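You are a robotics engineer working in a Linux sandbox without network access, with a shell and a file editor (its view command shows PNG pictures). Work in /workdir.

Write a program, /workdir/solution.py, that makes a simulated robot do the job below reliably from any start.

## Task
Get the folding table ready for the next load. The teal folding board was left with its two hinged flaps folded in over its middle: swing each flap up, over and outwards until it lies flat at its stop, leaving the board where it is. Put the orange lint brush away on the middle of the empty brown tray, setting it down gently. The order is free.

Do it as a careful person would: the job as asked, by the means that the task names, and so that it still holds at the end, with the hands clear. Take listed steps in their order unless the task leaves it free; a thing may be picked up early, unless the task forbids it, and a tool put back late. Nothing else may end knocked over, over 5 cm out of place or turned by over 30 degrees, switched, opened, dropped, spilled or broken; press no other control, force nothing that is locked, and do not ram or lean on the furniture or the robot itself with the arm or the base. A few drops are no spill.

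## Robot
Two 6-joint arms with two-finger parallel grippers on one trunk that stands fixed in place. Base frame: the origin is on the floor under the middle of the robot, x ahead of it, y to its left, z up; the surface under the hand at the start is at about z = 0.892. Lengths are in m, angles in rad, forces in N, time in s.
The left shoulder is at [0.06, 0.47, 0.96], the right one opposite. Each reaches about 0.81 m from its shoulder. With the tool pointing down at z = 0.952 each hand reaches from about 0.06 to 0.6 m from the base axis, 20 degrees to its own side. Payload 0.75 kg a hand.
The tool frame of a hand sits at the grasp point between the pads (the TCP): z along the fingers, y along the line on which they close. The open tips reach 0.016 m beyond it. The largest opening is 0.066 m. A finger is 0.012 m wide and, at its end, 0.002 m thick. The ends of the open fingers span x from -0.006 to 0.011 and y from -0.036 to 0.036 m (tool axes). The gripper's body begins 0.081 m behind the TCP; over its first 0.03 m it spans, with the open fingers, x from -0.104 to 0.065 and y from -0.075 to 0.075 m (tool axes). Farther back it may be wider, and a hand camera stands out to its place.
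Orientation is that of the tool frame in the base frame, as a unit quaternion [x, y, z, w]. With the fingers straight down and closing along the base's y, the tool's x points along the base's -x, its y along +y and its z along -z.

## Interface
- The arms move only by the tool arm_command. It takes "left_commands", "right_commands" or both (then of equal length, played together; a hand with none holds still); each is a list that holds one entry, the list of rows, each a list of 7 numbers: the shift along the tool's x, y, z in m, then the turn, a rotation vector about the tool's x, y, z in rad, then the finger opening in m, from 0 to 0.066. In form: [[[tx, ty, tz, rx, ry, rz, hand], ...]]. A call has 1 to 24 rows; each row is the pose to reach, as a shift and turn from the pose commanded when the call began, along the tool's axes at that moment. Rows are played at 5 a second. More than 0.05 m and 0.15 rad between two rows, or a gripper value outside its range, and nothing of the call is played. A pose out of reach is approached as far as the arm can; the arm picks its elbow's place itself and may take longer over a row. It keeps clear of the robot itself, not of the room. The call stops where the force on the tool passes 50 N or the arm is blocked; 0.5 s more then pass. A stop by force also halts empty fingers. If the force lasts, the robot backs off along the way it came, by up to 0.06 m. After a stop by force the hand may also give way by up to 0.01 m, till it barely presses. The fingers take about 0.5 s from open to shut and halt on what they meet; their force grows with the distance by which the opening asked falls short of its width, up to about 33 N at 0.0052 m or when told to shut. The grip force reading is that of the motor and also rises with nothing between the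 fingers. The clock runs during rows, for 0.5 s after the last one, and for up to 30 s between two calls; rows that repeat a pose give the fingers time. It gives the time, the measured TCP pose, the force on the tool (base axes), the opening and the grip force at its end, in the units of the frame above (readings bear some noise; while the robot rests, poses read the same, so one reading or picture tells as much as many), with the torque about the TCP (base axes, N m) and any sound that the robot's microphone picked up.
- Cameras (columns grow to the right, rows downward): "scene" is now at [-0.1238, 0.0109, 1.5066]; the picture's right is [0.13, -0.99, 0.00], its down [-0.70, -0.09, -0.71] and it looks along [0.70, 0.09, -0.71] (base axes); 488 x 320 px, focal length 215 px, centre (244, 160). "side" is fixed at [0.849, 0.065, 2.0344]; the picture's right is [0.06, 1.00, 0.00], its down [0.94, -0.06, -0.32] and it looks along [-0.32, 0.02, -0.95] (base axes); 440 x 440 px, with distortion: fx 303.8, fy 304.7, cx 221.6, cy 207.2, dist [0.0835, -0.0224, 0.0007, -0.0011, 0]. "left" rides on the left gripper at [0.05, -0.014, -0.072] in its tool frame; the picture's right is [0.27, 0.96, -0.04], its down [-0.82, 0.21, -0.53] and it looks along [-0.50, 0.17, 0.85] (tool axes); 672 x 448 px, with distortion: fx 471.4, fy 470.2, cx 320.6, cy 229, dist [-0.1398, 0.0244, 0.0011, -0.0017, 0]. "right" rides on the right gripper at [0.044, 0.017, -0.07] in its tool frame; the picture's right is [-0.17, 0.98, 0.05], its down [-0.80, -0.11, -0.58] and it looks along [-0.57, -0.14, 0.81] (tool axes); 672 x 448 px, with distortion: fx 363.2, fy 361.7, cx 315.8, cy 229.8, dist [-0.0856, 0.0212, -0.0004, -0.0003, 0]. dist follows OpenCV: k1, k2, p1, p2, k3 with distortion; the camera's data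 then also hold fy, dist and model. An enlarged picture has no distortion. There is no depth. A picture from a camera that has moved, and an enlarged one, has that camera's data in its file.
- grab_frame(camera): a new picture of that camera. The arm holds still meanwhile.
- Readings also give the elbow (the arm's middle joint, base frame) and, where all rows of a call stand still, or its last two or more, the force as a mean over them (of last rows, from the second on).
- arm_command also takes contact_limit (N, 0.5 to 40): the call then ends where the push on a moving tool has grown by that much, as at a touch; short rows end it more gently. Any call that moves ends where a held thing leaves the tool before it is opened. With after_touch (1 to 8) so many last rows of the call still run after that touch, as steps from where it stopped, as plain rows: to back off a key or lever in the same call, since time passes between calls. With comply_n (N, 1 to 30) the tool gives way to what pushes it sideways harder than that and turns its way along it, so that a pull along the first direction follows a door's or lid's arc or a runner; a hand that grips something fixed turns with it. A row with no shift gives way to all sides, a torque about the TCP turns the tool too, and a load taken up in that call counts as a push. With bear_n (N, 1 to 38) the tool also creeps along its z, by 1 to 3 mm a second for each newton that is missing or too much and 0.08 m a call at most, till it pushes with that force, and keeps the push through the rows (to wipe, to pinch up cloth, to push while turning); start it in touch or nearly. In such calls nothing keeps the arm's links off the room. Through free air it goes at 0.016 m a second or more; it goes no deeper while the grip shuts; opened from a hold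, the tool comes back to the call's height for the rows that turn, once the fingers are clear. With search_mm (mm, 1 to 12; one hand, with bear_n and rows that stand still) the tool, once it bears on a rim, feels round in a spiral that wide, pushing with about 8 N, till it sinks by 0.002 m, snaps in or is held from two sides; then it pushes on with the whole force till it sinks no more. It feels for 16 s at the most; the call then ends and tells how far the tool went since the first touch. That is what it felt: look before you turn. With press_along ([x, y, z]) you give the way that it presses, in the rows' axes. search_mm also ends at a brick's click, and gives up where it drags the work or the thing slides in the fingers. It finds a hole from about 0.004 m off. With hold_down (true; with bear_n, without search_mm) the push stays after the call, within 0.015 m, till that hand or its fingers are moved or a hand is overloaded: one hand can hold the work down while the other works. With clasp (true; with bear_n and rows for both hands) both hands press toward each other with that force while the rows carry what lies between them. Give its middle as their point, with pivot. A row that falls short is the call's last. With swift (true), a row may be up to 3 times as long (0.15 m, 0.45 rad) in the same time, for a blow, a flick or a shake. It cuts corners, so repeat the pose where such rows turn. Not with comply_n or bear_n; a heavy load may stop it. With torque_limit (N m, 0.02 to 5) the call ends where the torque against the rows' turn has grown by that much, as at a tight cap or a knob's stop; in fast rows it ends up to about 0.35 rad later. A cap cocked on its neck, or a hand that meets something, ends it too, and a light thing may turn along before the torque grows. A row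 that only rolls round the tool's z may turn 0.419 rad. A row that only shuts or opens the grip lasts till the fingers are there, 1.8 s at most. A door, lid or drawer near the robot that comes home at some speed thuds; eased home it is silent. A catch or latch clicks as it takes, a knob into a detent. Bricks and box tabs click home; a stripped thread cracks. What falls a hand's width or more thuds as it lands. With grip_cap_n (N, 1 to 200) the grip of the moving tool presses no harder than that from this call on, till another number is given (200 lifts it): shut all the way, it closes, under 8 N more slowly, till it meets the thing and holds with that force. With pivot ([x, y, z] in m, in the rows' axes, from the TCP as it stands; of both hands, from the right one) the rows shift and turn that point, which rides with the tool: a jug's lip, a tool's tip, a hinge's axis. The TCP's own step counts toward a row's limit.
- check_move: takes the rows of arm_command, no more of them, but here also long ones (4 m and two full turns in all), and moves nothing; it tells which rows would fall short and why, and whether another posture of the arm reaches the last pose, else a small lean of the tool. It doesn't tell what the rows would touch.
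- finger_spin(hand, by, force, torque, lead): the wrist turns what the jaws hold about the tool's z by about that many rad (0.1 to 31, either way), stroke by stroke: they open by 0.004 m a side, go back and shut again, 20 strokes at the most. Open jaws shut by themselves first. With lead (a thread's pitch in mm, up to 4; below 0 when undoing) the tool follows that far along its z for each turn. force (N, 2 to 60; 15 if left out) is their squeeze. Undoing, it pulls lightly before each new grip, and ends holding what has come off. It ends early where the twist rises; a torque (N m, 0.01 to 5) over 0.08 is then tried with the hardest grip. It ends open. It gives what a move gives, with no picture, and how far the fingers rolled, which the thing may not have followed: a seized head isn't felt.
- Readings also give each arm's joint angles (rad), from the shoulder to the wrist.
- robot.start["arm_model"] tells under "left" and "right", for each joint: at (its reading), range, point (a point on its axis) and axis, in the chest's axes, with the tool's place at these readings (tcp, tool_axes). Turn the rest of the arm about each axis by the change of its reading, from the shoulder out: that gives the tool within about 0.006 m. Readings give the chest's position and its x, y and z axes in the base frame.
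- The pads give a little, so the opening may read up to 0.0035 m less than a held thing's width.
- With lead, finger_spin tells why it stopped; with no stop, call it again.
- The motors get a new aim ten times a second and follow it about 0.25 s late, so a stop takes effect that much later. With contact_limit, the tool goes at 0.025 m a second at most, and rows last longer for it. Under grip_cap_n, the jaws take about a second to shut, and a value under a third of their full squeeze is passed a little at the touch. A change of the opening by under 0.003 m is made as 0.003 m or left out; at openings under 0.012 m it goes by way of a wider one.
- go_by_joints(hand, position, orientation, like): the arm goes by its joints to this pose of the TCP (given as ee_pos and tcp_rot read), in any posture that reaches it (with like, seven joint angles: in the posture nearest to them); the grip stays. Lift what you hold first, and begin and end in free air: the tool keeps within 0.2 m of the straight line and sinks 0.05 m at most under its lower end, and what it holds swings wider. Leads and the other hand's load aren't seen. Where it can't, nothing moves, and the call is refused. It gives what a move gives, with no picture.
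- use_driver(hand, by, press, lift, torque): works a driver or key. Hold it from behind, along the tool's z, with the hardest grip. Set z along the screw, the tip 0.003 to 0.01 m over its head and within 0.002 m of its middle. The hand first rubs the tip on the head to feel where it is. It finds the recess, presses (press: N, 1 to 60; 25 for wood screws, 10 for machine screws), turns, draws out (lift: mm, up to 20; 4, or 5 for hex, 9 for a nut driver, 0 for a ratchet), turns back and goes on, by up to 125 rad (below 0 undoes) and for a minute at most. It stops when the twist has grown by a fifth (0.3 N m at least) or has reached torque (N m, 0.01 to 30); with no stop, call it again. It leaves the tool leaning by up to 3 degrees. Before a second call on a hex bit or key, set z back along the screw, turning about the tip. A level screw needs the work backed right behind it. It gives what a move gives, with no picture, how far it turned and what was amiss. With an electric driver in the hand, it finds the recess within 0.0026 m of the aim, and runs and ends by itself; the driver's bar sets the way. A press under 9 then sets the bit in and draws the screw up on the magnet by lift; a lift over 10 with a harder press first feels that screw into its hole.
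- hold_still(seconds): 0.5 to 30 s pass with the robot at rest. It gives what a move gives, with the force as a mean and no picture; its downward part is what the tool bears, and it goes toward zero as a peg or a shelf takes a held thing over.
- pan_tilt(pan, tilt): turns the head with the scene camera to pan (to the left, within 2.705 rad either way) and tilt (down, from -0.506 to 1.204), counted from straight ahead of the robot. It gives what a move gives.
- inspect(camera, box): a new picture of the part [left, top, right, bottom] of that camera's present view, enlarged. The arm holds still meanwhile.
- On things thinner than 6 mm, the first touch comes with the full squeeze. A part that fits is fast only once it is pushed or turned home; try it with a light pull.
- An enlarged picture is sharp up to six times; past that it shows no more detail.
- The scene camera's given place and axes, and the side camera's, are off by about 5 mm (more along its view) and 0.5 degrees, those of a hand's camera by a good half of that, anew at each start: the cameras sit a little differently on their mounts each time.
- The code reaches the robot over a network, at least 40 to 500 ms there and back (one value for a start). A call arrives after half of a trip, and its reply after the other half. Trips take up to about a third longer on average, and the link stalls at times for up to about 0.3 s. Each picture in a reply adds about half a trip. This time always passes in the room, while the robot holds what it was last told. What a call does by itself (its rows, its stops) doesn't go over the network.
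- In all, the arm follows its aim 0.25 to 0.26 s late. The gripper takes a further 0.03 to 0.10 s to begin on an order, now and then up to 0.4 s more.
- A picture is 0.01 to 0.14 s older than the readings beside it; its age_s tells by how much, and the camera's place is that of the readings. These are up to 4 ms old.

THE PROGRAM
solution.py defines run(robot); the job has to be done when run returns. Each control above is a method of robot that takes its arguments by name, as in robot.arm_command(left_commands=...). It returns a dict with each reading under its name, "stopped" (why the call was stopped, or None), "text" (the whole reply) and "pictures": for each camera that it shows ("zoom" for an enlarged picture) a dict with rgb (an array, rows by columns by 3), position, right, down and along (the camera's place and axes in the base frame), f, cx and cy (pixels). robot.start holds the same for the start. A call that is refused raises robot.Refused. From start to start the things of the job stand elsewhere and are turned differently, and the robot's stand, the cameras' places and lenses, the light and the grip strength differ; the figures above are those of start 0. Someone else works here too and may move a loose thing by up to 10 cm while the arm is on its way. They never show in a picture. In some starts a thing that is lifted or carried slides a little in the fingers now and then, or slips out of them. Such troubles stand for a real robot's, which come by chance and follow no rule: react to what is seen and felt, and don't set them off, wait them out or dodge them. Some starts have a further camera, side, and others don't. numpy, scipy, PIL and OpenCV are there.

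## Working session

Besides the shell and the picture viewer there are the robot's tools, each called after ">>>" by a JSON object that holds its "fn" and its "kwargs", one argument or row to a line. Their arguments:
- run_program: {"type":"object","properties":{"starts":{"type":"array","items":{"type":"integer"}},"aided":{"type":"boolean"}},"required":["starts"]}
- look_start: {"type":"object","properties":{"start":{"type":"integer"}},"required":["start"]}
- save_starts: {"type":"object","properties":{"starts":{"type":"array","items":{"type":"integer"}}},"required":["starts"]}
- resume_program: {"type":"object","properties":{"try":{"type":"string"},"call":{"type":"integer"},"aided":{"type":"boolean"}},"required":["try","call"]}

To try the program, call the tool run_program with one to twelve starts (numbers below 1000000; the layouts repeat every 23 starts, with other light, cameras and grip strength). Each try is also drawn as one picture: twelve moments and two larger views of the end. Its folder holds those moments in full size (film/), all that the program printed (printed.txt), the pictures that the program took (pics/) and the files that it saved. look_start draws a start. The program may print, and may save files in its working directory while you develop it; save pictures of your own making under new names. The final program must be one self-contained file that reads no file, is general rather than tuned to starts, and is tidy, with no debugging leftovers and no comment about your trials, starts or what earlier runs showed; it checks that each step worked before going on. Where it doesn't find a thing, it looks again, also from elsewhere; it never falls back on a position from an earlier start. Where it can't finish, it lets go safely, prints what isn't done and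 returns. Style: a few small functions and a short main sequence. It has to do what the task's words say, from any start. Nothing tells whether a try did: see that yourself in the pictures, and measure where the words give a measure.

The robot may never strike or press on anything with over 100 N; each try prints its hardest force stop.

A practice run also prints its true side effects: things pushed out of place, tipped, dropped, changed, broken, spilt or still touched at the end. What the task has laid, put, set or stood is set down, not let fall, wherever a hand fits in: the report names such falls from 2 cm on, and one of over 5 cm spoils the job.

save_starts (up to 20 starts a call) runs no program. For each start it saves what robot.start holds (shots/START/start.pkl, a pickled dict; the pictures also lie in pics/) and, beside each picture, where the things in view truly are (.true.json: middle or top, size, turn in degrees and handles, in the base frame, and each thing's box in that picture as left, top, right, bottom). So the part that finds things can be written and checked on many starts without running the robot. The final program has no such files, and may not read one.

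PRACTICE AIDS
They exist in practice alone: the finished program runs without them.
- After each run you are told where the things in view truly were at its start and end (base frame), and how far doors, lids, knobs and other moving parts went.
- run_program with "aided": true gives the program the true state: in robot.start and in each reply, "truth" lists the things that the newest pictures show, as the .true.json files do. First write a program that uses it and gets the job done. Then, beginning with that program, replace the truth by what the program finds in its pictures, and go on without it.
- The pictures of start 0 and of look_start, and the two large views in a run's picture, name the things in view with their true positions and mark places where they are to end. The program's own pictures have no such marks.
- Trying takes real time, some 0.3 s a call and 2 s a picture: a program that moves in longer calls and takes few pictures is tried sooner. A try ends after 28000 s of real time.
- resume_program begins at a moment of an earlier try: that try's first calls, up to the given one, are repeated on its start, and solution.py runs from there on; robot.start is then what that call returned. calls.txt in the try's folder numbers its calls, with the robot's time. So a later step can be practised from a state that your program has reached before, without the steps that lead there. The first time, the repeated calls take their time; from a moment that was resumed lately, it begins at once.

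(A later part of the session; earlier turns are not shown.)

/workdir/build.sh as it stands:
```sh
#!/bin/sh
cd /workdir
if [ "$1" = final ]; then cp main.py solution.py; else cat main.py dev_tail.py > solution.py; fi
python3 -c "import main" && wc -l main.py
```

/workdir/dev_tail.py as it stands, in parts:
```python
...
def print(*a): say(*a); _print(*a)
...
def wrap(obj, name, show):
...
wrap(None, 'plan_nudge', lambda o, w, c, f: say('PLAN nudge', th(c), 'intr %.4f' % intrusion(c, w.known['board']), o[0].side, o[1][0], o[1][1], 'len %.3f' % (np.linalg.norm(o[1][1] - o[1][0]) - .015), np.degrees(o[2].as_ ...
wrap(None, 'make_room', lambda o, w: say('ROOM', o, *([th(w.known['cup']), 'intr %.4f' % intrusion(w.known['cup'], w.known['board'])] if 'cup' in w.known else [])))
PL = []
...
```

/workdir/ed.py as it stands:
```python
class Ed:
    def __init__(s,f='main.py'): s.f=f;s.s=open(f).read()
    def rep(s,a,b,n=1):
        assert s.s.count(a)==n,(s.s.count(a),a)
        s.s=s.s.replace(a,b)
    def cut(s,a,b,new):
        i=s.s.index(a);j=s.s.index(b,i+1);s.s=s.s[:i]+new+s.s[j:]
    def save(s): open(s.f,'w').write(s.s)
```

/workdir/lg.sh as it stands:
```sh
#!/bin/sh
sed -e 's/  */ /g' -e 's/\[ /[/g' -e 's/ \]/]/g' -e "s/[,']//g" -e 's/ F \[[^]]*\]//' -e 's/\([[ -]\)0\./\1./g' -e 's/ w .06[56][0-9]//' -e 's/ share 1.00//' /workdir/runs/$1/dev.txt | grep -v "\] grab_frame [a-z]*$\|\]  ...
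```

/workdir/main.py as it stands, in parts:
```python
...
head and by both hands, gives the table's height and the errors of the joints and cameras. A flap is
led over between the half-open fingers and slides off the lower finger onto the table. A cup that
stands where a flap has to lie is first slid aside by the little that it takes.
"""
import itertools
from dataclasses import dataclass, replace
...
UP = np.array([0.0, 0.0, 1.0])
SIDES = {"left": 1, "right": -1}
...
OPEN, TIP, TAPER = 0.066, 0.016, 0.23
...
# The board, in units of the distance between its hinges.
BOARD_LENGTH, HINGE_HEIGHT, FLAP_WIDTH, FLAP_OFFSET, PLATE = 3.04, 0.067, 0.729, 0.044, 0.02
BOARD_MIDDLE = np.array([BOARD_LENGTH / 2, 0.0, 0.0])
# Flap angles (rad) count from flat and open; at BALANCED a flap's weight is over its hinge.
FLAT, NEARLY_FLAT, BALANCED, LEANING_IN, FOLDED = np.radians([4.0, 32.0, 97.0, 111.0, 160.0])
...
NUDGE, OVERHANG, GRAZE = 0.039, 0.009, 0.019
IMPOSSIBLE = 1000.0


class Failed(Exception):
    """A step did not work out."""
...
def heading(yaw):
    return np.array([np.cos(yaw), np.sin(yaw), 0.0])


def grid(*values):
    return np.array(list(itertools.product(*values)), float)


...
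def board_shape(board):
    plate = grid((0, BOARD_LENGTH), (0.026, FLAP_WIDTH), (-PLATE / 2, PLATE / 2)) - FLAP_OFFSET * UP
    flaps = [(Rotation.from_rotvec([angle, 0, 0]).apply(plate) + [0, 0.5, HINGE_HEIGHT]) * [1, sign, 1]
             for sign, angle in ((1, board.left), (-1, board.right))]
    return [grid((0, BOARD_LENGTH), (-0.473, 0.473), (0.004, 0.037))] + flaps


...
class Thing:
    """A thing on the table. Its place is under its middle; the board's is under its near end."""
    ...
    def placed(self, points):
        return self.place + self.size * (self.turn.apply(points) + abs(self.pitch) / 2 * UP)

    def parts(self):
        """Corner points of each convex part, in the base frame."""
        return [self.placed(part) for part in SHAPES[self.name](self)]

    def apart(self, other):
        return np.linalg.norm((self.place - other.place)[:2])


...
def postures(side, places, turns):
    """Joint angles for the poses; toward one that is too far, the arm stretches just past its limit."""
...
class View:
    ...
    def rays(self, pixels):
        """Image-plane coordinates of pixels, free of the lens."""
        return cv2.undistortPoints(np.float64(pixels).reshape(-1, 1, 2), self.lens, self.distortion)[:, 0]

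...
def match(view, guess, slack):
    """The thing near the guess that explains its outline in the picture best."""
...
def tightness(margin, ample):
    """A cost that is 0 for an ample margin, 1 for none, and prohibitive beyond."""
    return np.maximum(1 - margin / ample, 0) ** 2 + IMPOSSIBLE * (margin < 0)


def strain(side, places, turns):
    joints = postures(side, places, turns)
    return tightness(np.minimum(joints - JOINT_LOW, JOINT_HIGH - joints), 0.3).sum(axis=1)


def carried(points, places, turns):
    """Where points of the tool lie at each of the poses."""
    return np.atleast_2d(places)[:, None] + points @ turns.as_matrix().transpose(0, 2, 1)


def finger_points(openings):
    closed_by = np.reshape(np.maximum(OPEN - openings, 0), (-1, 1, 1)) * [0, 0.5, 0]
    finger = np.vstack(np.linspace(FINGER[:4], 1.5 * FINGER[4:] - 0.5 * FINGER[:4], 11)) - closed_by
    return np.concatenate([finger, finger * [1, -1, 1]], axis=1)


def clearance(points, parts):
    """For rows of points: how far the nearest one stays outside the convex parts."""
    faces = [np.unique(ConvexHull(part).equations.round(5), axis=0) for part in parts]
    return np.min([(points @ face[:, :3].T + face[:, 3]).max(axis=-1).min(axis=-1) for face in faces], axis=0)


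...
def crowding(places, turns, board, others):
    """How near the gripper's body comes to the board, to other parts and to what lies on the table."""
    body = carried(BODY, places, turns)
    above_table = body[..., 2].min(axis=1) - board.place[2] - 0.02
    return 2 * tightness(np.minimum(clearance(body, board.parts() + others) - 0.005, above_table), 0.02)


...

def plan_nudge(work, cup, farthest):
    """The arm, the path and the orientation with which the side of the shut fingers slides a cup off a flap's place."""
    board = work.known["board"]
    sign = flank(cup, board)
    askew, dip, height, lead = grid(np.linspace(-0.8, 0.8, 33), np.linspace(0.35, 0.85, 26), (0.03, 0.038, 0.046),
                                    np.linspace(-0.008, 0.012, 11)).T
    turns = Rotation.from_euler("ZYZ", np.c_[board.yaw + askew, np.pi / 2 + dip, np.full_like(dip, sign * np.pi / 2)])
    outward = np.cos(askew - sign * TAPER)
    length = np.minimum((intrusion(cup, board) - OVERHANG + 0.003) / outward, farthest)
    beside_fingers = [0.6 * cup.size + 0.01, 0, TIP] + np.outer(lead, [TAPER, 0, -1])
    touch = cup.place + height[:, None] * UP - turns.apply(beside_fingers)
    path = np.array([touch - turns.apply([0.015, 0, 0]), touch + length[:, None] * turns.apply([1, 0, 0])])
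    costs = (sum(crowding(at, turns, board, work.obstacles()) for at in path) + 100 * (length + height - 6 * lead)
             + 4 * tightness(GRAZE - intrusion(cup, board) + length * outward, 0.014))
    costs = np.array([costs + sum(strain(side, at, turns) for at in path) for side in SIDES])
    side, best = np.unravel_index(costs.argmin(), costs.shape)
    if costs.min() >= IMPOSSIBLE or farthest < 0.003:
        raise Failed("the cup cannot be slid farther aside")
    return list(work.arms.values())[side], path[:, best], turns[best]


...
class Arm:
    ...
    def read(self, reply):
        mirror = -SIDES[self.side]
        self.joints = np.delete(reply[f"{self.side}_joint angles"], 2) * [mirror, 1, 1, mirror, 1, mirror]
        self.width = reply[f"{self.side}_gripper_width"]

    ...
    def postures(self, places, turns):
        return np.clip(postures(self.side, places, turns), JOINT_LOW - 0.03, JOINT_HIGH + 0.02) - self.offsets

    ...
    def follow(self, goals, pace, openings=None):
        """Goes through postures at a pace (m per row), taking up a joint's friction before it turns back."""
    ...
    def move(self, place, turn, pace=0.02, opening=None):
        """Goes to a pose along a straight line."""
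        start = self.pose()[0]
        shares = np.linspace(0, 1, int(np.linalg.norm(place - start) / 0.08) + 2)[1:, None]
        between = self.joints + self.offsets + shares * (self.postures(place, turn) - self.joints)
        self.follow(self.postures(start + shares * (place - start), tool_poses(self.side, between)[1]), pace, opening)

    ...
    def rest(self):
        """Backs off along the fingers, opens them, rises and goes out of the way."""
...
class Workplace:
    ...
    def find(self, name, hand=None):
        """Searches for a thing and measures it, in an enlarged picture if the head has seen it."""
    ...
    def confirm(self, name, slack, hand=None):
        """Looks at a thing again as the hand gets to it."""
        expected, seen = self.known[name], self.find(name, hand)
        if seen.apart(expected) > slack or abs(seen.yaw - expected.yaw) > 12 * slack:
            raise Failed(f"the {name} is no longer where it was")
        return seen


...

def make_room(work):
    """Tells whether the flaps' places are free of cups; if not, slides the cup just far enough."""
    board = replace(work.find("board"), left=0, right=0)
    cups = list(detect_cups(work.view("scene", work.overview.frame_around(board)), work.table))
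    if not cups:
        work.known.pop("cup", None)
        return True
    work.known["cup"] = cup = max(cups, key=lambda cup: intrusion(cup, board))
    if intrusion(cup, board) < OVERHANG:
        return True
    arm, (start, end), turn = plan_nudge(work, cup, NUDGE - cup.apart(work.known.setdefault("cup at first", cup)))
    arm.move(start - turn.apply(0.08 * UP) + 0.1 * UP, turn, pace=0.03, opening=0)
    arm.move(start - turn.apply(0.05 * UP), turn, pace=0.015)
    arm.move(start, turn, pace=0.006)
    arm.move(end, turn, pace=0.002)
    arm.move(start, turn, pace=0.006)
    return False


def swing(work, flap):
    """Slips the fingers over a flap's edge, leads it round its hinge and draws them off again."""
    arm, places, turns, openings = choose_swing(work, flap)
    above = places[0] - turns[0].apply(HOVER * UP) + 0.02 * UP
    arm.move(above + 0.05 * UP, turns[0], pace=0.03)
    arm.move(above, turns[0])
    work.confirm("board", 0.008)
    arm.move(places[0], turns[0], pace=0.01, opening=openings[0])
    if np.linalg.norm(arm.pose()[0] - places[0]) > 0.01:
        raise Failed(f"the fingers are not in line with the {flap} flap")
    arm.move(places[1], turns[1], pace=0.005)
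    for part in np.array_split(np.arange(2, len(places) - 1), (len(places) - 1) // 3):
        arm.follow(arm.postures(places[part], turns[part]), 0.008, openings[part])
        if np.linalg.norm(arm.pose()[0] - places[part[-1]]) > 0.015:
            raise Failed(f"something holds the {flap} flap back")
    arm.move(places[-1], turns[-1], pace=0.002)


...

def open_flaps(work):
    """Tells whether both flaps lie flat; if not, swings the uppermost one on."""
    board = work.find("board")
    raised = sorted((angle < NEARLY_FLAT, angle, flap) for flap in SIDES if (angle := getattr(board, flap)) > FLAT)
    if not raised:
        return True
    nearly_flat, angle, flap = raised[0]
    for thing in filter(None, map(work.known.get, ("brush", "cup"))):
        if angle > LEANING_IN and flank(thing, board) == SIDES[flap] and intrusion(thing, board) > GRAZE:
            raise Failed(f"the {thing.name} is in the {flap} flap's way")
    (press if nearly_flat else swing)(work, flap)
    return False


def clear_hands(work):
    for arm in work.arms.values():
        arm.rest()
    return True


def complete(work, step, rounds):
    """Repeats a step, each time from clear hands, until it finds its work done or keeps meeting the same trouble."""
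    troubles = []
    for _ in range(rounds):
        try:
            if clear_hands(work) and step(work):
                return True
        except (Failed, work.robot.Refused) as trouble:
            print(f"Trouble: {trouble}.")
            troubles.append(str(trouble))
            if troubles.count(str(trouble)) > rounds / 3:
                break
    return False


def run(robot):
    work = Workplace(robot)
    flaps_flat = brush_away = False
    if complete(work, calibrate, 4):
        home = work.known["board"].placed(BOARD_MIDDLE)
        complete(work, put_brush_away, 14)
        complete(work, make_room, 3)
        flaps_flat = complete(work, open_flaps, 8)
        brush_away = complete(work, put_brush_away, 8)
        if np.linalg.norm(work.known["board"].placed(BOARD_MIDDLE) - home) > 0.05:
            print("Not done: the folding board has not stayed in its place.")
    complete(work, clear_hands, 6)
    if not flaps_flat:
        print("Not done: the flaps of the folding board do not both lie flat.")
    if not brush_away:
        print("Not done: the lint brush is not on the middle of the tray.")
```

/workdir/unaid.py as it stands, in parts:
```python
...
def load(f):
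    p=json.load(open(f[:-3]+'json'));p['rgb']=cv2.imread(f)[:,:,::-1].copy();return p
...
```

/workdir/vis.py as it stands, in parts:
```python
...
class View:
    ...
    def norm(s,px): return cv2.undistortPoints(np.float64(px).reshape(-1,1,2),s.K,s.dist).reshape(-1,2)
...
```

```bash
cd /workdir && ./lg.sh 049_start865128 | grep -n "^CAL"; grep ^CAL runs/049_start865128/dev.txt | sed 's/  */ /g'; ./lg.sh 049_start865128 | sed -n '/PLAN swing right/,$p' | head -50; cat truth.py; python3 - <<'EOF'
import pickle, numpy as np
L = pickle.load(open('runs/049_start865128/log.pkl', 'rb')); n = 0
for k, kw, r in L:
    if k in ('arm_command', 'grab_frame', 'inspect', 'go_by_joints', 'pan_tilt'):
        n += 1
        if 104 <= n <= 118 and k == 'arm_command': print(n, np.round(r['right_wrist_force']), r['right_ft_torque'], r['right_gripper_width'], r['right_grasp_force'], r['right_joint angles'])
EOF
```

```text
13:CAL board [.5585 -.3178 .9086] yaw -2.2 size .1814 flaps 159.4 141.0 cost 40.3 share .98 {scene: array([-1.  -1.3 .9 .3 -6.3 -4.8]) left: array([-1.7 -.8 -.  6.2 -.9 2.2 -9.5 12.6 47.1]) right: array([-1.5 2.6 4.5 -4.1 .7 -2.  17.4 8.1 -55.9])}
CAL board [ 0.5585 -0.3178 0.9086] yaw -2.2 size 0.1814 flaps 159.4 141.0 cost 40.3 share 0.98 {'scene': array([-1. , -1.3, 0.9, 0.3, -6.3, -4.8]), 'left': array([-1.7, -0.8, -0. , 6.2, -0.9, 2.2, -9.5, 12.6, 47.1]), 'right': array([ -1.5, 2.6, 4.5, -4.1, 0.7, -2. , 17.4, 8.1, -55.9])}
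PLAN swing right r+1/e:3.8 r+1/E:4.2 r+1/s:5.4 r-1/e:5.8 yaw/dip -55/34 -55/46 -32/63 19/69 42/52 31/46 31/46 open 55 tips [. . .]
 [85] t=140 r [.526 -.248 1.131] err [-2.1 .3 -1.1]
 [86] t=142 r [.526 -.248 1.081] err [-.4 2.6 -3.2]
 match board [.5612 -.3114 .9086] yaw -2.8 size .1802 flaps 159.2 139.6 cost 5.2 share .91
 match board [.5582 -.3172 .9086] yaw -2.2 size .1816 flaps 159.9 140.6 cost 33.6 share .84
 [89] t=146 r [.553 -.29 1.027] err [-.4 1.9 -2.8] w .0304
 [90] t=148 r [.568 -.314 1.008] err [.8 .6 1.5] w .0304
 [91] t=152 r [.579 -.351 1.033] err [.5 .4 -4.2] w .0187 (right (125.3 [.833 -.421]))
 [92] t=155 r [.576 -.415 1.056] err [.4 .7 -1.5] w .0185 (right (93.5 [.833 -.421]))
 [93] t=159 r [.573 -.475 1.022] err [.6 -1.6 .3] w .0246 (right (55.7 [.833 -.421]))
 [94] t=162 r [.566 -.513 .971] err [.3 -1.1 -.6] w .0328 (right (22.6 [.831 -.417])) (left (160.0 [.842 -.237]))
 [95] t=165 r [.571 -.513 .941] err [.2 -2.9 -.6] w .0544 (right (4.2 [.831 -.408])) (left (160.0 [.846 -.228]))
 [96] t=169.3 arm_command [heard: thud]
 [96] t=169 r [.545 -.527 .941] err [1.2 -.8 .3] w .0540 (right (-.0 [.831 -.407])) (left (160.0 [.847 -.228]))
 [98] t=173 r [.455 -.524 1.044] err [.5 -1.5 -1.3] w .0640
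 match board [.5614 -.2885 .9086] yaw -5.0 size .1796 flaps 153.5 1.1 cost 1.9
 match board [.56 -.2913 .9086] yaw -4.6 size .1816 flaps 159.8 -.5 cost 2.6
PLAN swing left r-1/e:5.9 r-1/E:6.1 r-1/s:8.7 r-1/^:3.1 yaw/dip 91/29 91/34 73/57 22/63 -7/46 -13/34 -1/46 -1/46 open 49 tips [3. . 11.]
 [103] t=189 r [.569 -.397 1.082] err [-.5 -1.3 -1.7] w .0640
 [104] t=190 r [.569 -.397 1.032] err [. -1.3 .4] w .0640
 match board [.5616 -.2882 .9086] yaw -4.9 size .1813 flaps 160.4 .1 cost .8
 match board [.5601 -.2916 .9086] yaw -4.6 size .1819 flaps 160.3 -.7 cost 73.2 share .83
 [107] t=195 r [.573 -.345 .983] err [-.2 -1.1 -.] w .0323
 [108] t=197 r [.575 -.319 .973] err [.2 -.4 -.7] w .0323
 [109] t=200 r [.589 -.291 1.006] err [-.3 -.8 -5.2] w .0189 (right (-.0 [.831 -.405])) (left (146.3 [.847 -.226]))
 [110] t=204 r [.588 -.24 1.047] err [.1 -1.1 -2.2] w .0189 (right (-.0 [.83 -.404])) (left (115.3 [.848 -.225]))
 [111] t=207 r [.589 -.173 1.037] err [-.2 .9 1.7] w .0250 (left (80.9 [.848 -.225]))
 [112] t=210 r [.589 -.121 1.003] err [-1. 1.3 -1.3] w .0313 (right (-.0 [.83 -.408])) (left (42.5 [.845 -.229]))
 [113] t=213 r [.592 -.098 .952] err [-1.9 2.8 -2.7] w .0395 (right (-.0 [.83 -.413])) (left (12.9 [.842 -.233]))
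 [114] t=216 r [.594 -.094 .937] err [-2. 3.8 .4] w .0456 (right (-.0 [.833 -.417])) (left (7.1 [.842 -.237]))
 [115] t=220 r [.571 -.092 .948] err [1.4 -.7 -4.1] w .0456 (right (-.0 [.825 -.413])) (left (7.2 [.832 -.233]))
 [117] t=223 r [.497 -.128 1.093] err [-1.4 1.6 -1.] (right (-.0 [.8 -.398])) (left (11.3 [.801 -.217]))
 match board [.5223 -.3019 .9086] yaw -.5 size .1805 flaps 9.6 -.5 cost 3.7
 match board [.5208 -.3036 .9086] yaw -.3 size .1812 flaps 11.8 -.5 cost 3.1
PLAN swing left r-1/E:3.1 r-1/e:3.3 r+1/e:4.9 r+1/E:4.9 yaw/dip 0/40 0/46 0/46 open 53 tips [8. 8. 17.]
 [122] t=238 r [.54 -.106 1.052] err [-1.7 .3 -.7] w .0441
 [123] t=240 r [.54 -.106 .992] err [-.7 1.1 .1] w .0441
 [124] t=242 r [.54 -.106 .978] err [-.3 .7 .6] w .0441
 [125] t=244 r [.54 -.105 .963] err [-.1 .1 1.3] w .0441 (left (11.0 [.801 -.217]))
 [126] t=245 r [.54 -.105 .948] err [1.4 -.1 8.8] w .0435 (right (-.0 [.801 -.398])) (left (7.3 [.803 -.218]))
 [128] t=249 r [.462 -.15 1.092] err [-1. 1.9 -1.] (left (7.2 [.803 -.218])) (left (10.3 [.802 -.218]))
 match board [.5219 -.3014 .9086] yaw -.3 size .1802 flaps 11.5 .5 cost 1.1
 match board [.5219 -.3039 .9086] yaw -.3 size .1812 flaps 10.9 -.4 cost 4.1 share .99
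PLAN swing left r-1/E:3.0 r-1/e:3.3 r+1/E:4.5 r+1/e:4.6 yaw/dip 0/40 0/46 0/46 open 53 tips [8. 8. 17.]
 [133] t=264 r [.541 -.106 1.05] err [-.7 -.5 -.6] w .0441
 [134] t=266 r [.541 -.106 .99] err [-1.2 1.6 1.] w .0441
 [135] t=267 r [.541 -.106 .976] err [-.1 .6 1.3] w .0441
 [136] t=269 r [.541 -.106 .962] err [. . .4] w .0439 (left (10.2 [.802 -.218]))
 [137] t=270 r [.541 -.105 .948] err [1.2 1.3 9.2] w .0435 (right (-.0 [.802 -.398])) (left (7.2 [.804 -.218]))
 [139] t=274 r [.463 -.149 1.093] err [-.9 2. -1.7] (left (7.0 [.804 -.218])) (right (-.0 [.801 -.398])) (left (10.3 [.803 -.218]))
import json,glob,pickle,numpy as np
def things(s):
    th={}
    for f in glob.glob(f'/workdir/shots/{s}/pics/*.true.json'):
        for t in json.load(open(f))['things']: th[t['name']]=t
    return th
def board(th):
    L,R=th['folding board left flap'],th['folding board right flap']
    pl,pr=np.array(L['pivot']),np.array(R['pivot'])
    v=pl-pr;W=np.linalg.norm(v);v/=W;u=np.array([v[1],-v[0],0])
    return pl,pr,u,v,W,L,R
if __name__=='__main__':
  for s in range(20):
    th=things(s);pl,pr,u,v,W,L,R=board(th);z=th['lint brush']['foot_top_z'][0]
    B=np.array([u,v,[0,0,1]])
    cup=th.get('dosing cup')
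    print(s,'W %.3f'%W,'yaw %.3f'%np.arctan2(u[1],u[0]),'piv %.3f'%((pl[2]-z)/W),np.round(B@(L['centre']-pl)/W,3),np.round(B@(L['handles'][0]-pl)/W,3),np.round(B@(R['centre']-pr)/W,3),np.round(B@(R['handles'][0]-pr)/W,3), np.round(B@(cup['centre']-pr),3) if cup else '', round(th['lint brush']['size'][0]/th['amenity tray']['size'][0],3),round(th['lint brush']['size'][0]/W,3))
104 [ 5. -2.  6.] [0.19, 0.19, 0.32] 0.064 0.0 [-0.201, 0.565, 0.0, 1.183, 1.035, 1.588, -0.155]
107 [ 4. -2.  6.] [0.01, 0.25, 0.38] 0.0323 0.1 [-0.096, 0.597, 0.0, 1.295, 1.061, 1.433, -0.239]
108 [ 5. -1.  6.] [-0.03, 0.17, 0.38] 0.0323 0.0 [-0.042, 0.611, 0.0, 1.306, 1.077, 1.377, -0.239]
109 [ -2.  -1. -10.] [0.06, -0.27, -0.3] 0.0189 0.7 [0.056, 0.616, 0.0, 1.087, 0.852, 1.388, 0.047]
110 [-1. -1. -9.] [-0.06, 0.31, 0.13] 0.0189 0.2 [0.328, 0.518, 0.0, 0.946, 0.241, 1.285, 0.476]
111 [-12. -10.  -3.] [-0.13, 0.36, -0.1] 0.025 0.0 [0.618, 0.588, 0.0, 0.883, -0.353, 1.196, 0.689]
112 [-20. -23.  -6.] [0.38, -0.11, 0.25] 0.0313 0.2 [0.805, 0.757, 0.0, 0.833, -0.829, 1.196, 0.646]
113 [21. 25. -1.] [-0.3, 0.08, -0.3] 0.0395 0.4 [0.819, 0.813, 0.0, 0.906, -0.852, 1.045, 0.216]
114 [22. 23.  1.] [-0.06, 0.28, -0.31] 0.0456 0.0 [0.787, 0.808, 0.0, 0.908, -0.705, 0.984, -0.375]
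115 [22. 21. -3.] [0.23, -0.21, 0.28] 0.0456 0.0 [0.812, 0.74, 0.0, 1.011, -0.731, 0.984, -0.332]
117 [14. 17.  4.] [0.23, -0.1, 0.2] 0.0657 0.1 [0.88, 0.309, 0.0, 1.272, -0.733, 1.061, -0.305]
```

```bash
cd /workdir && cat > drawoff.py <<'EOF'
import glob, re, sys, numpy as np
rows = []
for d in sorted(sum([glob.glob('runs/%s*/dev.txt' % a) for a in sys.argv[1:]], [])):
    txt = re.sub(r'\s*\[\s+', ' [', re.sub(r"[,']", '', re.sub(' +', ' ', open(d).read())))
    st = {}; cur = None
    for line in txt.split('\n'):
        for f, a, x, y in re.findall(r'\((left|right) \((\S+) \[(\S+) (\S+)\]\)\)', line): st[f] = (float(a), float(x), float(y))
        m = re.match(r'PLAN swing (\w+) (\S+).* (\S+/\S+) open (\d+) tips ?\[(.*)\]', line)
        if m: cur = dict(run=d[5:-8], flap=m[1], plan=m[2], aim=m[3], tips=[int(float(t)) for t in m[5].split()], seq=[]); continue
        if cur and ' err ' in line: cur['seq'].append(st.get(cur['flap']))
        if cur and line.strip().startswith('match board') and len(cur['seq']) > 5:
            if '^' not in cur['plan'] and all(cur['seq'][-3:]) and cur['seq'][0][0] > 40: rows.append(cur)
            cur = None
print(len(rows), 'landings')
n = 0
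for r in rows:
    s = np.array(r['seq']); a, b, c = s[-3:]
    r['draw'] = (b - a)[1:] * 1e3; r['back'] = (c - b)[1:] * 1e3; r['swing'] = (a - s[0])[1:] * 1e3
    if b[0] > 1 or np.linalg.norm(r['draw']) > 4.5 or np.linalg.norm(r['back']) > 2.5:
        n += 1; print(r['run'], r['flap'][0], r['plan'], r['aim'], r['tips'], 'ang', a[0], b[0], c[0], 'swing', r['swing'].round(), 'draw', r['draw'].round(), 'back', r['back'].round())
print(n)
for k in ('swing', 'draw', 'back'): print(k, np.percentile([np.linalg.norm(r[k]) for r in rows], [50, 75, 90, 97, 100]).round(1))
import collections
print(sorted(collections.Counter((r['aim'].split('/')[1], r['tips'][2] - r['tips'][1] > 5) for r in rows).items()))
EOF
python3 drawoff.py 02[2-9] 03 04
```

```text
100 landings
022_start31 r r+1/e:6.4 6/46 [0, 0, 0] ang 18.4 18.3 17.7 swing [0. 6.] draw [0. 0.] back [0. 0.]
022_start48 l l+1/e:13.5 46/52 [107, 111, 137] ang 98.3 97.4 97.4 swing [0. 0.] draw [0. 0.] back [0. 0.]
022_start50 l l-1/e:14.6 1/52 [0, 0, 9] ang 8.7 7.8 -0.0 swing [ 2. -6.] draw [-15.   3.] back [-1.  0.]
022_start51 l l-1/e:10.5 68/63 [128, 133, 157] ang 96.6 95.8 95.8 swing [0. 0.] draw [0. 0.] back [0. 0.]
027_start83 r r-1/e:2.3 0/52 [10, 0, 0] ang 12.4 12.4 12.4 swing [1. 1.] draw [0. 0.] back [0. 0.]
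034_start897 l l-1/e:5.4 -27/46 [0, 0, 5] ang 23.0 12.2 7.7 swing [-9. 83.] draw [0. 0.] back [1. 1.]
049_start865128 l r-1/e:5.9 -1/46 [3, 0, 11] ang 7.1 7.2 11.3 swing [-5. -9.] draw [-10.   4.] back [-31.  16.]
7
swing [ 5.   8.7 10.4 13.  83.5]
draw [ 0.   1.   1.   2.  15.3]
back [ 0.   0.   0.   0.  34.9]
[(('40', False), 2), (('40', True), 1), (('46', False), 56), (('46', True), 21), (('52', False), 10), (('52', True), 9), (('63', True), 1)]
```

```bash
cd /workdir && python3 - <<'EOF'
from ed import Ed
e = Ed('main.py')
e.rep('''led over between the half-open fingers and slides off the lower finger onto the table. A cup that
stands where a flap has to lie is first slid aside by the little that it takes.
''', '''led over between the half-open fingers and slides off the lower finger onto the table. A cup that
stands where a flap has to lie is first slid aside by the little that it takes, and a board that has
come along with a flap is slid back.
''')
e.rep('''BOARD_LENGTH, HINGE_HEIGHT, FLAP_WIDTH, FLAP_OFFSET, PLATE = 3.04, 0.067, 0.729, 0.044, 0.02
''', '''BOARD_LENGTH, PANEL_HEIGHT, HINGE_HEIGHT, FLAP_WIDTH, FLAP_OFFSET, PLATE = 3.04, 0.037, 0.067, 0.729, 0.044, 0.02
''')
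e.rep('(-0.473, 0.473), (0.004, 0.037))', '(-0.473, 0.473), (0.004, PANEL_HEIGHT))')
e.rep('''IMPOSSIBLE = 1000.0
''', '''# How far the board's near end may stray before it is slid back: along the board and across it.
STRAY = np.array([0.012, 0.035])
IMPOSSIBLE = 1000.0
''')
e.rep('''def plan_nudge(work, cup, farthest):
    """The arm, the path and the orientation with which the side of the shut fingers slides a cup off a flap's place."""
''', '''def easiest_stroke(work, name, costs, path, turns):
    """Of the straight strokes that would slide a thing: the arm, the two ends and the orientation of the best."""
    costs = np.array([costs + sum(strain(side, at, turns) for at in path) for side in SIDES])
    side, best = np.unravel_index(costs.argmin(), costs.shape)
    if costs.min() >= IMPOSSIBLE:
        raise Failed(f"the {name} cannot be slid any farther")
    return list(work.arms.values())[side], path[:, best], turns[best]


def plan_nudge(work, cup, farthest):
    """The stroke with which the side of the shut fingers slides a cup off a flap's place."""
''')
e.rep('''    costs = np.array([costs + sum(strain(side, at, turns) for at in path) for side in SIDES])
    side, best = np.unravel_index(costs.argmin(), costs.shape)
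    if costs.min() >= IMPOSSIBLE or farthest < 0.003:
        raise Failed("the cup cannot be slid farther aside")
    return list(work.arms.values())[side], path[:, best], turns[best]
''', '''    return easiest_stroke(work, "cup", costs + IMPOSSIBLE * (farthest < 0.003), path, turns)


def plan_return(work, board, home):
    """The stroke with which the shut fingertips, set on the board's middle panel, slide it home."""
    across, yaw, dip = grid(np.linspace(-0.4, 0.4, 9), np.linspace(-1.2, 1.2, 13), np.linspace(0.8, 1.5, 8)).T
    turns = Rotation.from_euler("ZY", np.c_[yaw, np.pi / 2 + dip])
    spots = np.outer(across, [0, 1, 0]) + [0.13, 0, PANEL_HEIGHT]
    path = np.array([board.placed(spots), home.placed(spots)]) - turns.apply(TIP * UP)
    off_flaps = clearance(carried(finger_points(0), path[0], turns), board.parts()[1:])
    costs = crowding(path[0], turns, board, work.obstacles()) + tightness(off_flaps, 0.02) + abs(across) + np.cos(dip)
    return easiest_stroke(work, "board", costs, path, turns)
''')
e.rep('''def make_room(work):
''', '''def approach_shut(arm, place, turn):
    """Brings the shut fingers to a pose, from above and then along their length."""
    arm.move(place - turn.apply(0.08 * UP) + 0.1 * UP, turn, pace=0.03, opening=0)
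    arm.move(place - turn.apply(0.05 * UP), turn, pace=0.015)
    arm.move(place, turn, pace=0.006)


def make_room(work):
''')
e.rep('''    arm.move(start - turn.apply(0.08 * UP) + 0.1 * UP, turn, pace=0.03, opening=0)
    arm.move(start - turn.apply(0.05 * UP), turn, pace=0.015)
    arm.move(start, turn, pace=0.006)
    arm.move(end, turn, pace=0.002)
''', '''    approach_shut(arm, start, turn)
    arm.move(end, turn, pace=0.002)
''')
e.rep('''    work.confirm("board", 0.008)
''', '''    work.known.setdefault("board at first", work.confirm("board", 0.008))
''')
e.rep('''def open_flaps(work):
    """Tells whether both flaps lie flat; if not, swings the uppermost one on."""
    board = work.find("board")
''', '''def keep_board_home(work):
    """Looks at the board; if a swing has drawn it out of its place, slides it back and looks again."""
    board = work.find("board")
    home = work.known.get("board at first", board)
    if np.all(abs(home.turn.inv().apply(board.place - home.place)[:2]) < STRAY):
        return board
    arm, path, turn = plan_return(work, board, home)
    approach_shut(arm, path[0] + 0.005 * UP, turn)
    arm.follow(arm.postures(path - 0.006 * UP, turn), pace=0.002)
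    arm.move(path[1] + 0.01 * UP, turn, pace=0.004)
    arm.rest()
    return work.find("board")


def open_flaps(work):
    """Tells whether both flaps lie flat; if not, swings the uppermost one on."""
    board = keep_board_home(work)
''')
e.rep('''        home = work.known["board"].placed(BOARD_MIDDLE)
        complete''', '''        complete''')
e.rep('''        if np.linalg.norm(work.known["board"].placed(BOARD_MIDDLE) - home) > 0.05:
''', '''        home = work.known.get("board at first", work.known["board"])
        if np.linalg.norm(work.known["board"].placed(BOARD_MIDDLE) - home.placed(BOARD_MIDDLE)) > 0.05:
''')
e.save()
e = Ed('dev_tail.py')
e.rep("wrap(None, 'make_room'", "wrap(None, 'plan_return', lambda o, w, b, h: print('PLAN return', o[0].side, o[1][0], ((o[1][1] - o[1][0]) * 1e3).round(), np.degrees(o[2].as_euler('ZYZ')).round()))\nwrap(None, 'make_room'")
e.save()
EOF
./build.sh; awk 'length > 120' main.py
cat > t_ret.py <<'EOF'
import glob, re, numpy as np
from main import *
B = {}
for d in sorted(glob.glob('runs/0[234]*/dev.txt')):
    m = re.search(r'CAL board \[(.*?)\] yaw (\S+) size (\S+)', open(d).read())
    if m: B[int(d.split('start')[1][:-8]) % 23] = Thing('board', np.array(m[1].split(), float), np.radians(float(m[2])), float(m[3]))
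class W:
    arms = {s: s for s in SIDES}
    def obstacles(): return []
for k, home in sorted(B.items()):
    o = []
    for left, right, d in ((0.17, 0, (-.035, 0)), (FOLDED, 0, (-.035, 0)), (BALANCED, 0, (.015, 0)), (FOLDED, BALANCED, (.015, 0)), (0, 0, (0.01, .1))):
        b = replace(home, left=left, right=right, place=home.place + [*d, 0])
        try:
            s, p, t = plan_return(W, b, home); y, dip, _ = np.degrees(t.as_euler('ZYZ'))
            o.append('%s %3.0f/%2.0f y%+.1f s%.1f/%.1f' % (s[0], y, dip - 90, b.turn.inv().apply(p[0] + t.apply(TIP * UP) - b.place)[1] / b.size, strain(s, p[1], t)[0], strain(s, p[0] - t.apply(.08 * UP) + .1 * UP, t)[0]))
        except Failed: o.append('NONE')
    print(k, home.place[:2].round(2), *o, sep=' | ')
EOF
python3 t_ret.py
```

```text
992 main.py
0 | [0.59 0.37] | l -69/86 y+0.0 s0.0/1001.7 | l   0/86 y-0.4 s0.0/1001.6 | l -11/86 y-0.2 s0.0/1001.4 | l -69/57 y+0.4 s0.0/0.2 | l -69/86 y+0.0 s0.0/1001.6
1 | [0.59 0.1 ] | l -34/63 y+0.0 s0.0/0.0 | l -23/57 y-0.4 s0.3/0.0 | l  11/57 y+0.1 s0.1/0.1 | l -57/74 y+0.4 s0.0/1001.2 | l -34/63 y+0.0 s0.0/0.0
2 | [0.56 0.15] | l -34/80 y-0.0 s0.0/0.0 | l   0/63 y-0.4 s0.1/0.0 | l  23/63 y-0.0 s0.0/0.1 | l -69/74 y+0.4 s0.0/0.0 | l -34/80 y+0.0 s0.0/0.0
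3 | [ 0.53 -0.4 ] | r -69/86 y+0.0 s0.0/0.3 | r   0/86 y-0.4 s0.0/0.0 | r   0/86 y-0.1 s0.0/1002.0 | r   0/74 y+0.1 s0.0/0.0 | r -69/86 y+0.0 s0.0/1002.1
4 | [0.55 0.02] | l -46/63 y+0.1 s0.0/0.0 | r  57/63 y-0.3 s0.1/0.0 | r  46/57 y-0.2 s0.0/0.0 | l -23/52 y-0.1 s0.0/0.0 | l -46/63 y+0.1 s0.0/0.0
5 | [0.55 0.36] | l -69/86 y-0.0 s0.0/0.7 | l  11/86 y-0.4 s0.0/1001.8 | l -34/86 y-0.1 s0.0/1001.7 | l -23/69 y-0.0 s0.0/0.0 | l -69/86 y-0.0 s0.0/1001.9
6 | [ 0.56 -0.32] | r -69/86 y+0.0 s0.0/1002.1 | r   0/86 y-0.4 s0.0/0.1 | r   0/86 y-0.1 s0.0/1001.6 | r   0/74 y+0.1 s0.0/0.2 | r -11/80 y+0.0 s0.0/1001.4
7 | [0.53 0.1 ] | l -34/80 y-0.0 s0.0/1.0 | l -11/63 y-0.4 s0.0/0.0 | l  11/63 y-0.1 s0.0/1001.2 | l -23/57 y-0.1 s0.0/0.0 | l -34/80 y+0.0 s0.0/0.0
8 | [0.59 0.1 ] | l -34/63 y-0.0 s0.0/0.0 | l -34/63 y-0.1 s0.0/0.0 | l  11/57 y+0.1 s0.0/0.1 | l -69/69 y+0.4 s0.0/0.8 | l -34/63 y+0.0 s0.0/0.0
9 | [0.56 0.09] | l -46/69 y+0.0 s0.0/0.2 | l -23/57 y-0.4 s0.0/0.0 | l   0/57 y-0.1 s0.0/1001.2 | l   0/57 y+0.1 s0.0/0.0 | l -46/69 y+0.0 s0.0/0.0
10 | [0.56 0.14] | l -34/80 y+0.0 s0.1/0.1 | l -11/63 y-0.4 s0.0/0.0 | l  11/63 y-0.1 s0.0/0.1 | l -23/57 y-0.1 s0.0/0.0 | l -34/80 y+0.0 s0.1/0.0
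11 | [0.59 0.12] | l -34/69 y+0.0 s0.0/0.2 | l -23/57 y-0.4 s0.0/0.0 | l -11/57 y-0.2 s0.0/0.9 | l -11/57 y-0.1 s0.0/0.1 | l -34/69 y+0.0 s0.0/0.0
12 | [0.53 0.18] | l -69/86 y-0.0 s0.0/0.0 | l  11/80 y-0.4 s0.0/0.8 | l  23/80 y-0.2 s0.0/1001.2 | l -69/74 y+0.4 s0.0/0.0 | l -69/86 y-0.0 s0.0/0.0
13 | [0.55 0.37] | l -69/86 y+0.0 s0.0/0.2 | l   0/86 y-0.4 s0.0/0.6 | l -69/86 y-0.2 s0.0/1001.8 | l -69/57 y+0.4 s0.0/0.0 | l -69/86 y+0.0 s0.0/1002.0
14 | [0.55 0.06] | l -34/63 y+0.0 s0.0/0.0 | l -23/63 y-0.1 s0.1/0.0 | l -23/57 y-0.2 s0.0/0.0 | l -23/57 y-0.1 s0.0/0.0 | l -34/63 y+0.0 s0.0/0.0
15 | [0.53 0.13] | l -69/80 y+0.0 s0.0/1001.3 | l -11/63 y-0.4 s0.0/0.0 | l  23/63 y+0.0 s0.0/1001.2 | l -69/57 y+0.4 s0.0/0.0 | l -69/80 y+0.0 s0.0/1001.4
16 | [0.52 0.14] | l -34/86 y-0.0 s0.0/0.0 | l   0/69 y-0.4 s0.0/0.0 | l  23/63 y-0.0 s0.0/0.0 | l -23/69 y+0.2 s0.0/0.0 | l -34/86 y-0.0 s0.0/0.0
17 | [0.58 0.06] | l -34/63 y+0.1 s0.1/0.0 | l -23/57 y-0.0 s0.0/0.0 | l -11/52 y-0.0 s0.0/0.0 | l -23/57 y-0.0 s0.0/0.0 | l -34/63 y+0.1 s0.1/0.0
18 | [0.56 0.14] | l -34/74 y+0.0 s0.0/0.0 | l -11/63 y-0.4 s0.0/0.0 | l  11/63 y+0.0 s0.0/0.0 | l -23/57 y-0.1 s0.0/0.0 | l -34/74 y+0.0 s0.0/0.0
19 | [0.62 0.1 ] | l -34/63 y+0.1 s0.1/0.0 | l -23/63 y-0.0 s0.2/0.0 | l   0/57 y+0.1 s0.1/0.6 | l -23/57 y-0.0 s0.0/0.0 | l -34/63 y+0.1 s0.1/0.0
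```

```bash
cd /workdir && python3 - <<'EOF'
from ed import Ed
e = Ed('main.py')
e.rep('''    across, yaw, dip = grid(np.linspace(-0.4, 0.4, 9), np.linspace(-1.2, 1.2, 13), np.linspace(0.8, 1.5, 8)).T
    turns = Rotation.from_euler("ZY", np.c_[yaw, np.pi / 2 + dip])
''', '''    across, askew, dip = grid(np.linspace(-0.4, 0.4, 9), np.linspace(-0.6, 0.6, 7), np.linspace(0.8, 1.1, 7)).T
    turns = Rotation.from_euler("ZY", np.c_[board.yaw + askew, np.pi / 2 + dip])
''')
e.rep('''    costs = crowding(path[0], turns, board, work.obstacles()) + tightness(off_flaps, 0.02) + abs(across) + np.cos(dip)
''', '''    costs = crowding(path[0], turns, board, work.obstacles()) + tightness(off_flaps, 0.02)
''')
e.rep('easiest_stroke(work, "board", costs, path, turns)', 'easiest_stroke(work, "board", costs + abs(across) + askew ** 2 / 5 + np.cos(dip), path, turns)')
e.save()
EOF
./build.sh; awk 'length > 120' main.py; python3 t_ret.py | grep -c "NONE\|/100"; python3 t_ret.py | grep "NONE\|/100\|^6 "
```

```text
992 main.py
3
6 | [ 0.56 -0.32] | r  -2/63 y+0.0 s0.0/0.0 | r -14/63 y-0.4 s0.0/0.0 | r  21/63 y+0.0 s0.0/0.0 | r  -2/63 y+0.1 s0.0/0.0 | r  -2/63 y+0.0 s0.0/0.0
9 | [0.56 0.09] | l  -2/63 y+0.0 s0.0/0.0 | l -25/57 y-0.4 s0.0/0.0 | l -25/60 y-0.2 s0.0/1001.2 | l  -2/57 y+0.1 s0.0/0.0 | l  -2/63 y+0.0 s0.0/0.0
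11 | [0.59 0.12] | l  -1/63 y+0.0 s0.0/0.0 | l -24/57 y-0.4 s0.0/0.0 | l  10/57 y+0.0 s0.0/1001.2 | l -13/57 y-0.1 s0.0/0.1 | l  -1/63 y+0.0 s0.0/0.0
15 | [0.53 0.13] | l   2/63 y+0.0 s0.0/0.0 | l   2/63 y-0.4 s0.0/1001.2 | l  25/63 y+0.0 s0.0/1001.2 | l  13/54 y+0.1 s0.0/0.0 | l   2/63 y+0.0 s0.0/0.0
```

>>> {"fn": "run_program", "kwargs": {
  "starts": [865128,897,50],
  "aided": true
}}

```text
start 865128: the program ran to its end; ended at 252 s after 127 calls; force stops 0; side effects: none; picture: runs/050_start865128/film.png
truly, at the start (base frame, m): folding board right flap middle [0.835, -0.374, 0.97], turned to 140.8 degrees (shut 0.0, open 160.0); folding board left flap middle [0.838, -0.302, 0.952], turned to 160.0 degrees (shut 0.0, open 160.0); lint brush middle [0.49, -0.473, 0.928], turned -168.0 degrees; amenity tray middle [0.356, -0.79, 0.916], turned 134.0 degrees; sock pair middle [0.437, -0.142, 0.918]; face cloth middle [0.501, 0.279, 0.911], its own corners [[0.658, 0.145, 0.911], [0.638, 0.42, 0.911], [0.358, 0.405, 0.913], [0.378, 0.13, 0.911]], 100% lying open
truly, at the end (base frame, m): folding board right flap middle [0.839, -0.474, 0.912], turned to -0.0 degrees (shut 0.0, open 160.0); folding board left flap middle [0.841, -0.158, 0.912], turned to -0.0 degrees (shut 0.0, open 160.0); lint brush middle [0.357, -0.798, 0.933], turned 134.0 degrees; amenity tray middle [0.356, -0.79, 0.916], turned 134.0 degrees; face cloth middle [0.501, 0.279, 0.911], its own corners [[0.658, 0.145, 0.911], [0.638, 0.42, 0.911], [0.358, 0.405, 0.913], [0.378, 0.13, 0.911]], 100% lying open
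truly, parts that move: folding board right flap turns from 0 (shut) to 160 (open) degrees: 140.8 at the start, -0 to 140.8 on the way, -0 at the end; folding board left flap turns from 0 (shut) to 160 (open) degrees: 160 at the start, -0 to 160 on the way, -0 at the end
   [84] t=157.9 arm_command ['heard: thud']
PLAN return right [ 0.5447 -0.3051  0.9296] [ 30. -14.   0.] [ -1. 153.  -0.]
   [112] t=235.1 arm_command ['heard: thud']

start 897: the program ran to its end; ended at 278 s after 155 calls; force stops 0; side effects: none; picture: runs/050_start897/film.png
truly, at the start (base frame, m): folding board right flap middle [0.839, 0.339, 0.948], turned to 140.8 degrees (shut 0.0, open 160.0); folding board left flap middle [0.837, 0.405, 0.931], turned to 160.0 degrees (shut 0.0, open 160.0); lint brush middle [0.512, 0.216, 0.911], turned -95.0 degrees; amenity tray middle [0.409, -0.02, 0.899], turned 145.0 degrees; sock pair middle [0.435, 0.536, 0.901]; laundry token middle [0.64, -0.359, 0.897], turned 103.0 degrees
truly, at the end (base frame, m): folding board right flap middle [0.84, 0.234, 0.895], turned to -0.0 degrees (shut 0.0, open 160.0); folding board left flap middle [0.832, 0.525, 0.895], turned to -0.0 degrees (shut 0.0, open 160.0); lint brush middle [0.405, -0.02, 0.916], turned 145.0 degrees; amenity tray middle [0.409, -0.022, 0.899], turned 145.0 degrees; sock pair middle [0.428, 0.535, 0.901]; sock pair middle [0.436, 0.688, 0.901]
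truly, parts that move: folding board right flap turns from 0 (shut) to 160 (open) degrees: 140.8 at the start, -0 to 140.8 on the way, -0 at the end; folding board left flap turns from 0 (shut) to 160 (open) degrees: 160 at the start, -0 to 160 on the way, -0 at the end
   [46] t=75.3 arm_command ['stopped in row 8 (left hand): the held thing left the tool; the commanded pose is now the measured one']
Trouble: the left arm fell short (stopped in row 8 (left hand): the held thing left the tool; the commanded pose is now the measured one).

start 50: the program ran to its end; ended at 280 s after 136 calls; force stops 0; side effects: none; picture: runs/050_start50/film.png
truly, at the start (base frame, m): folding board right flap middle [0.792, -0.038, 0.867], turned to 140.8 degrees (shut 0.0, open 160.0); folding board left flap middle [0.798, 0.024, 0.851], turned to 160.0 degrees (shut 0.0, open 160.0); lint brush middle [0.5, -0.053, 0.831], turned -88.0 degrees; amenity tray middle [0.366, -0.297, 0.82], turned 42.0 degrees; room key card middle [0.594, -0.206, 0.813], turned -80.0 degrees; sock pair middle [0.452, 0.186, 0.821]; room key card middle [0.616, -0.361, 0.813], turned -67.0 degrees; sock pair middle [0.47, 0.322, 0.821]; dosing cup middle [0.721, -0.3, 0.844], turned 52.0 degrees; laundry token middle [0.554, -0.511, 0.817], turned 176.0 degrees; quarter coin middle [0.581, -0.513, 0.817], turned 97.0 degrees; dollar coin middle [0.546, -0.541, 0.817], turned 119.0 degrees
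truly, at the end (base frame, m): folding board right flap middle [0.779, -0.137, 0.816], turned to -0.0 degrees (shut 0.0, open 160.0); folding board left flap middle [0.8, 0.139, 0.816], turned to -0.0 degrees (shut 0.0, open 160.0); lint brush middle [0.37, -0.298, 0.834], turned 43.0 degrees; amenity tray middle [0.366, -0.297, 0.82], turned 42.0 degrees
truly, parts that move: folding board right flap turns from 0 (shut) to 160 (open) degrees: 140.8 at the start, -0 to 140.8 on the way, -0 at the end; folding board left flap turns from 0 (shut) to 160 (open) degrees: 160 at the start, -0 to 160 on the way, -0 at the end
   [102] t=203.2 arm_command ['heard: thud']
   [122] t=265.8 arm_command ['heard: thud']
```

```bash
cd /workdir && python3 sm.py 050; ./lg.sh 050_start865128 | sed -n '/PLAN return/,$p' | head -14; python3 drawoff.py 050 | head -4; ./lg.sh 050_start50 | grep "match board" | tail -5
cat > stray.py <<'EOF'
import glob, re, sys, numpy as np
R = []
for d in sorted(sum([glob.glob('runs/%s*/dev.txt' % a) for a in sys.argv[1:]], [])):
    t = open(d).read()
    if 'PLAN swing' not in t: continue
    t = t[t.index('PLAN swing'):]
    B = [(np.array(p.split(), float), np.radians(float(y))) for p, y in re.findall(r'inspect scene.*\n\s+match board \[(.*?)\] yaw (\S+)', t)]
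    if not B: continue
    h, y = B[0]; A = np.array([[np.cos(y), np.sin(y)], [-np.sin(y), np.cos(y)]])
    D = np.array([A @ (p - h)[:2] for p, _ in B]) * 1e3
    R.append((d[5:-8], D[:, 0].min().round(), D[:, 0].max().round(), abs(D[:, 1]).max().round()))
print(len(R)); print([r for r in R if r[1] < -8 or r[2] > 8 or r[3] > 26])
print(np.percentile([r[1:] for r in R], [5, 50, 95], axis=0))
EOF
python3 stray.py 02[5-9] 03 04 | sed 's/np.float64//g'
```

```text
050_start50 F35 cal ['0.99'] board [-7.  2.] 1.1deg brush [ 4. -1.] sock:14mm/0 | r:l+1/^:2.7 r:r-1/e:2.7 l:l-1/e:10.7 | tr | fails 1 
050_start897 F37 cal ['0.99'] board [-2.  2.] 0.0deg brush [-4.  2.] sock:7mm/0 cup:15mm/5 pod:61mm/0 | r:l+1/e:3.4 l:l-1/e:5.5 | tl tl | fails 1 
050_start865128 F35 cal ['0.98'] board [ 2. 15.] 2.2deg brush [ 1. -8.] sock:21mm/0 | r:r+1/e:3.8 l:r-1/e:5.9 | tr | fails 1 
PLAN return right [.5447 -.3051 .9296] [30. -14. .] [-1. 153. -.]
 [109] t=224 r [.508 -.305 1.106] err [-.6 -1. -.6] w .0000
 [110] t=227 r [.522 -.305 .979] err [.9 -.8 1.5] w .0000
 [111] t=230 r [.545 -.305 .935] err [-1.1 -1. -1.4] w .0000
 [112] t=235.1 arm_command [heard: thud]
 [112] t=235 r [.575 -.319 .924] err [1.5 3.3 9.5] w .0000 (right (-.0 [.839 -.406])) (left (-.0 [.84 -.226]))
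 [113] t=236 r [.575 -.319 .94] err [-.5 -.5 -3.9] w .0000
 [114] t=239 r [.493 -.34 1.067] err [-1. 2.3 -.3]
 match board [.5609 -.3125 .9086] yaw -.1 size .1808 flaps -.4 -.3 cost .8
 match board [.5599 -.313 .9086] yaw -.1 size .1817 flaps 1.0 -.6 cost 3.9
 match tray [.3567 -.7939 .9086] yaw -46.1 size .2257 cost .3
 match tray [.357 -.7942 .9086] yaw -45.8 size .2264 cost 5.4 share .98
 match brush [.3611 -.8066 .9132] yaw -46.2 size .1307 cost .2
 match brush [.3584 -.8017 .9132] yaw -46.2 size .1338 cost 3.6
6 landings
050_start50 l l-1/e:10.7 1/52 [3, 0, 9] ang 7.4 7.8 -0.0 swing [ 3. -7.] draw [-16.   3.] back [-1.  0.]
050_start865128 l r-1/e:5.9 -1/46 [3, 0, 11] ang 7.1 7.2 9.7 swing [-3. -9.] draw [-11.   3.] back [-24.  13.]
2
 match board [.5545 .0356 .8131] yaw -6.9 size .1589 flaps 158.7 -1.0 cost 2.0
 match board [.5554 .0356 .8131] yaw -6.8 size .1589 flaps 159.4 -.5 cost 3.8 share .97
 match board [.5547 .0358 .8131] yaw -6.9 size .1591 flaps 159.2 -1.2 cost 40.0 share .86
 match board [.5461 .0197 .8131] yaw -4.2 size .1602 flaps -2.4 -1.7 cost 2.5
 match board [.5428 .0193 .8131] yaw -4.2 size .1582 flaps .5 -.4 cost 2.0
33
[('026_start62', (0.0), (11.0), (23.0)), ('027_start79', (0.0), (10.0), (14.0)), ('034_start897', (-1.0), (15.0), (49.0)), ('049_start865128', (-38.0), (1.0), (26.0))]
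[[-2.   0.   1.6]
 [ 0.   2.  12. ]
 [ 0.  10.4 25.4]]
```

```bash
cd /workdir && python3 - <<'EOF'
from ed import Ed
e = Ed('main.py')
e.rep('''# How far the board's near end may stray before it is slid back: along the board and across it.
STRAY = np.array([0.012, 0.035])
''', '''# How far the board's near end may shift before it is slid back: toward the things in front of it, and any other way.
DRAWN, STRAY = 0.012, 0.035
''')
e.rep('''    if np.all(abs(home.turn.inv().apply(board.place - home.place)[:2]) < STRAY):
''', '''    if (home.place - board.place) @ heading(home.yaw) < DRAWN and board.apart(home) < STRAY:
''')
e.save()
import pickle
L = pickle.load(open('runs/050_start897/log.pkl', 'rb'))
print({tuple(t['centre']) for k, kw, r in L if isinstance(r, dict) for t in r.get('truth', []) if t['name'].endswith('pod')})
EOF
cat > ret_tail.py <<'EOF'


_sw = swing; SHIFTS = [(0.016, 0.004), (-0.004, 0.036), (0.016, -0.03)]
def swing(work, flap):
    _sw(work, flap); clear_hands(work); b = work.find('board')
    if SHIFTS: work.known['board at first'] = replace(b, place=b.place + b.turn.apply([*SHIFTS.pop(0), 0]))
_k = keep_board_home
def keep_board_home(work):
    b = _k(work); h = work.known.get('board at first', b)
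    print('LEFT OVER', ((b.place - h.place)[:2] * 1e3).round(), 'turn %.1f' % np.degrees(b.yaw - h.yaw), np.degrees([b.left, b.right]).round()); return b
EOF
./build.sh && cat ret_tail.py >> solution.py; awk 'length > 120' main.py
```

```text
{(0.872, -0.23, 0.907), (0.811, -0.232, 0.907)}
992 main.py
```

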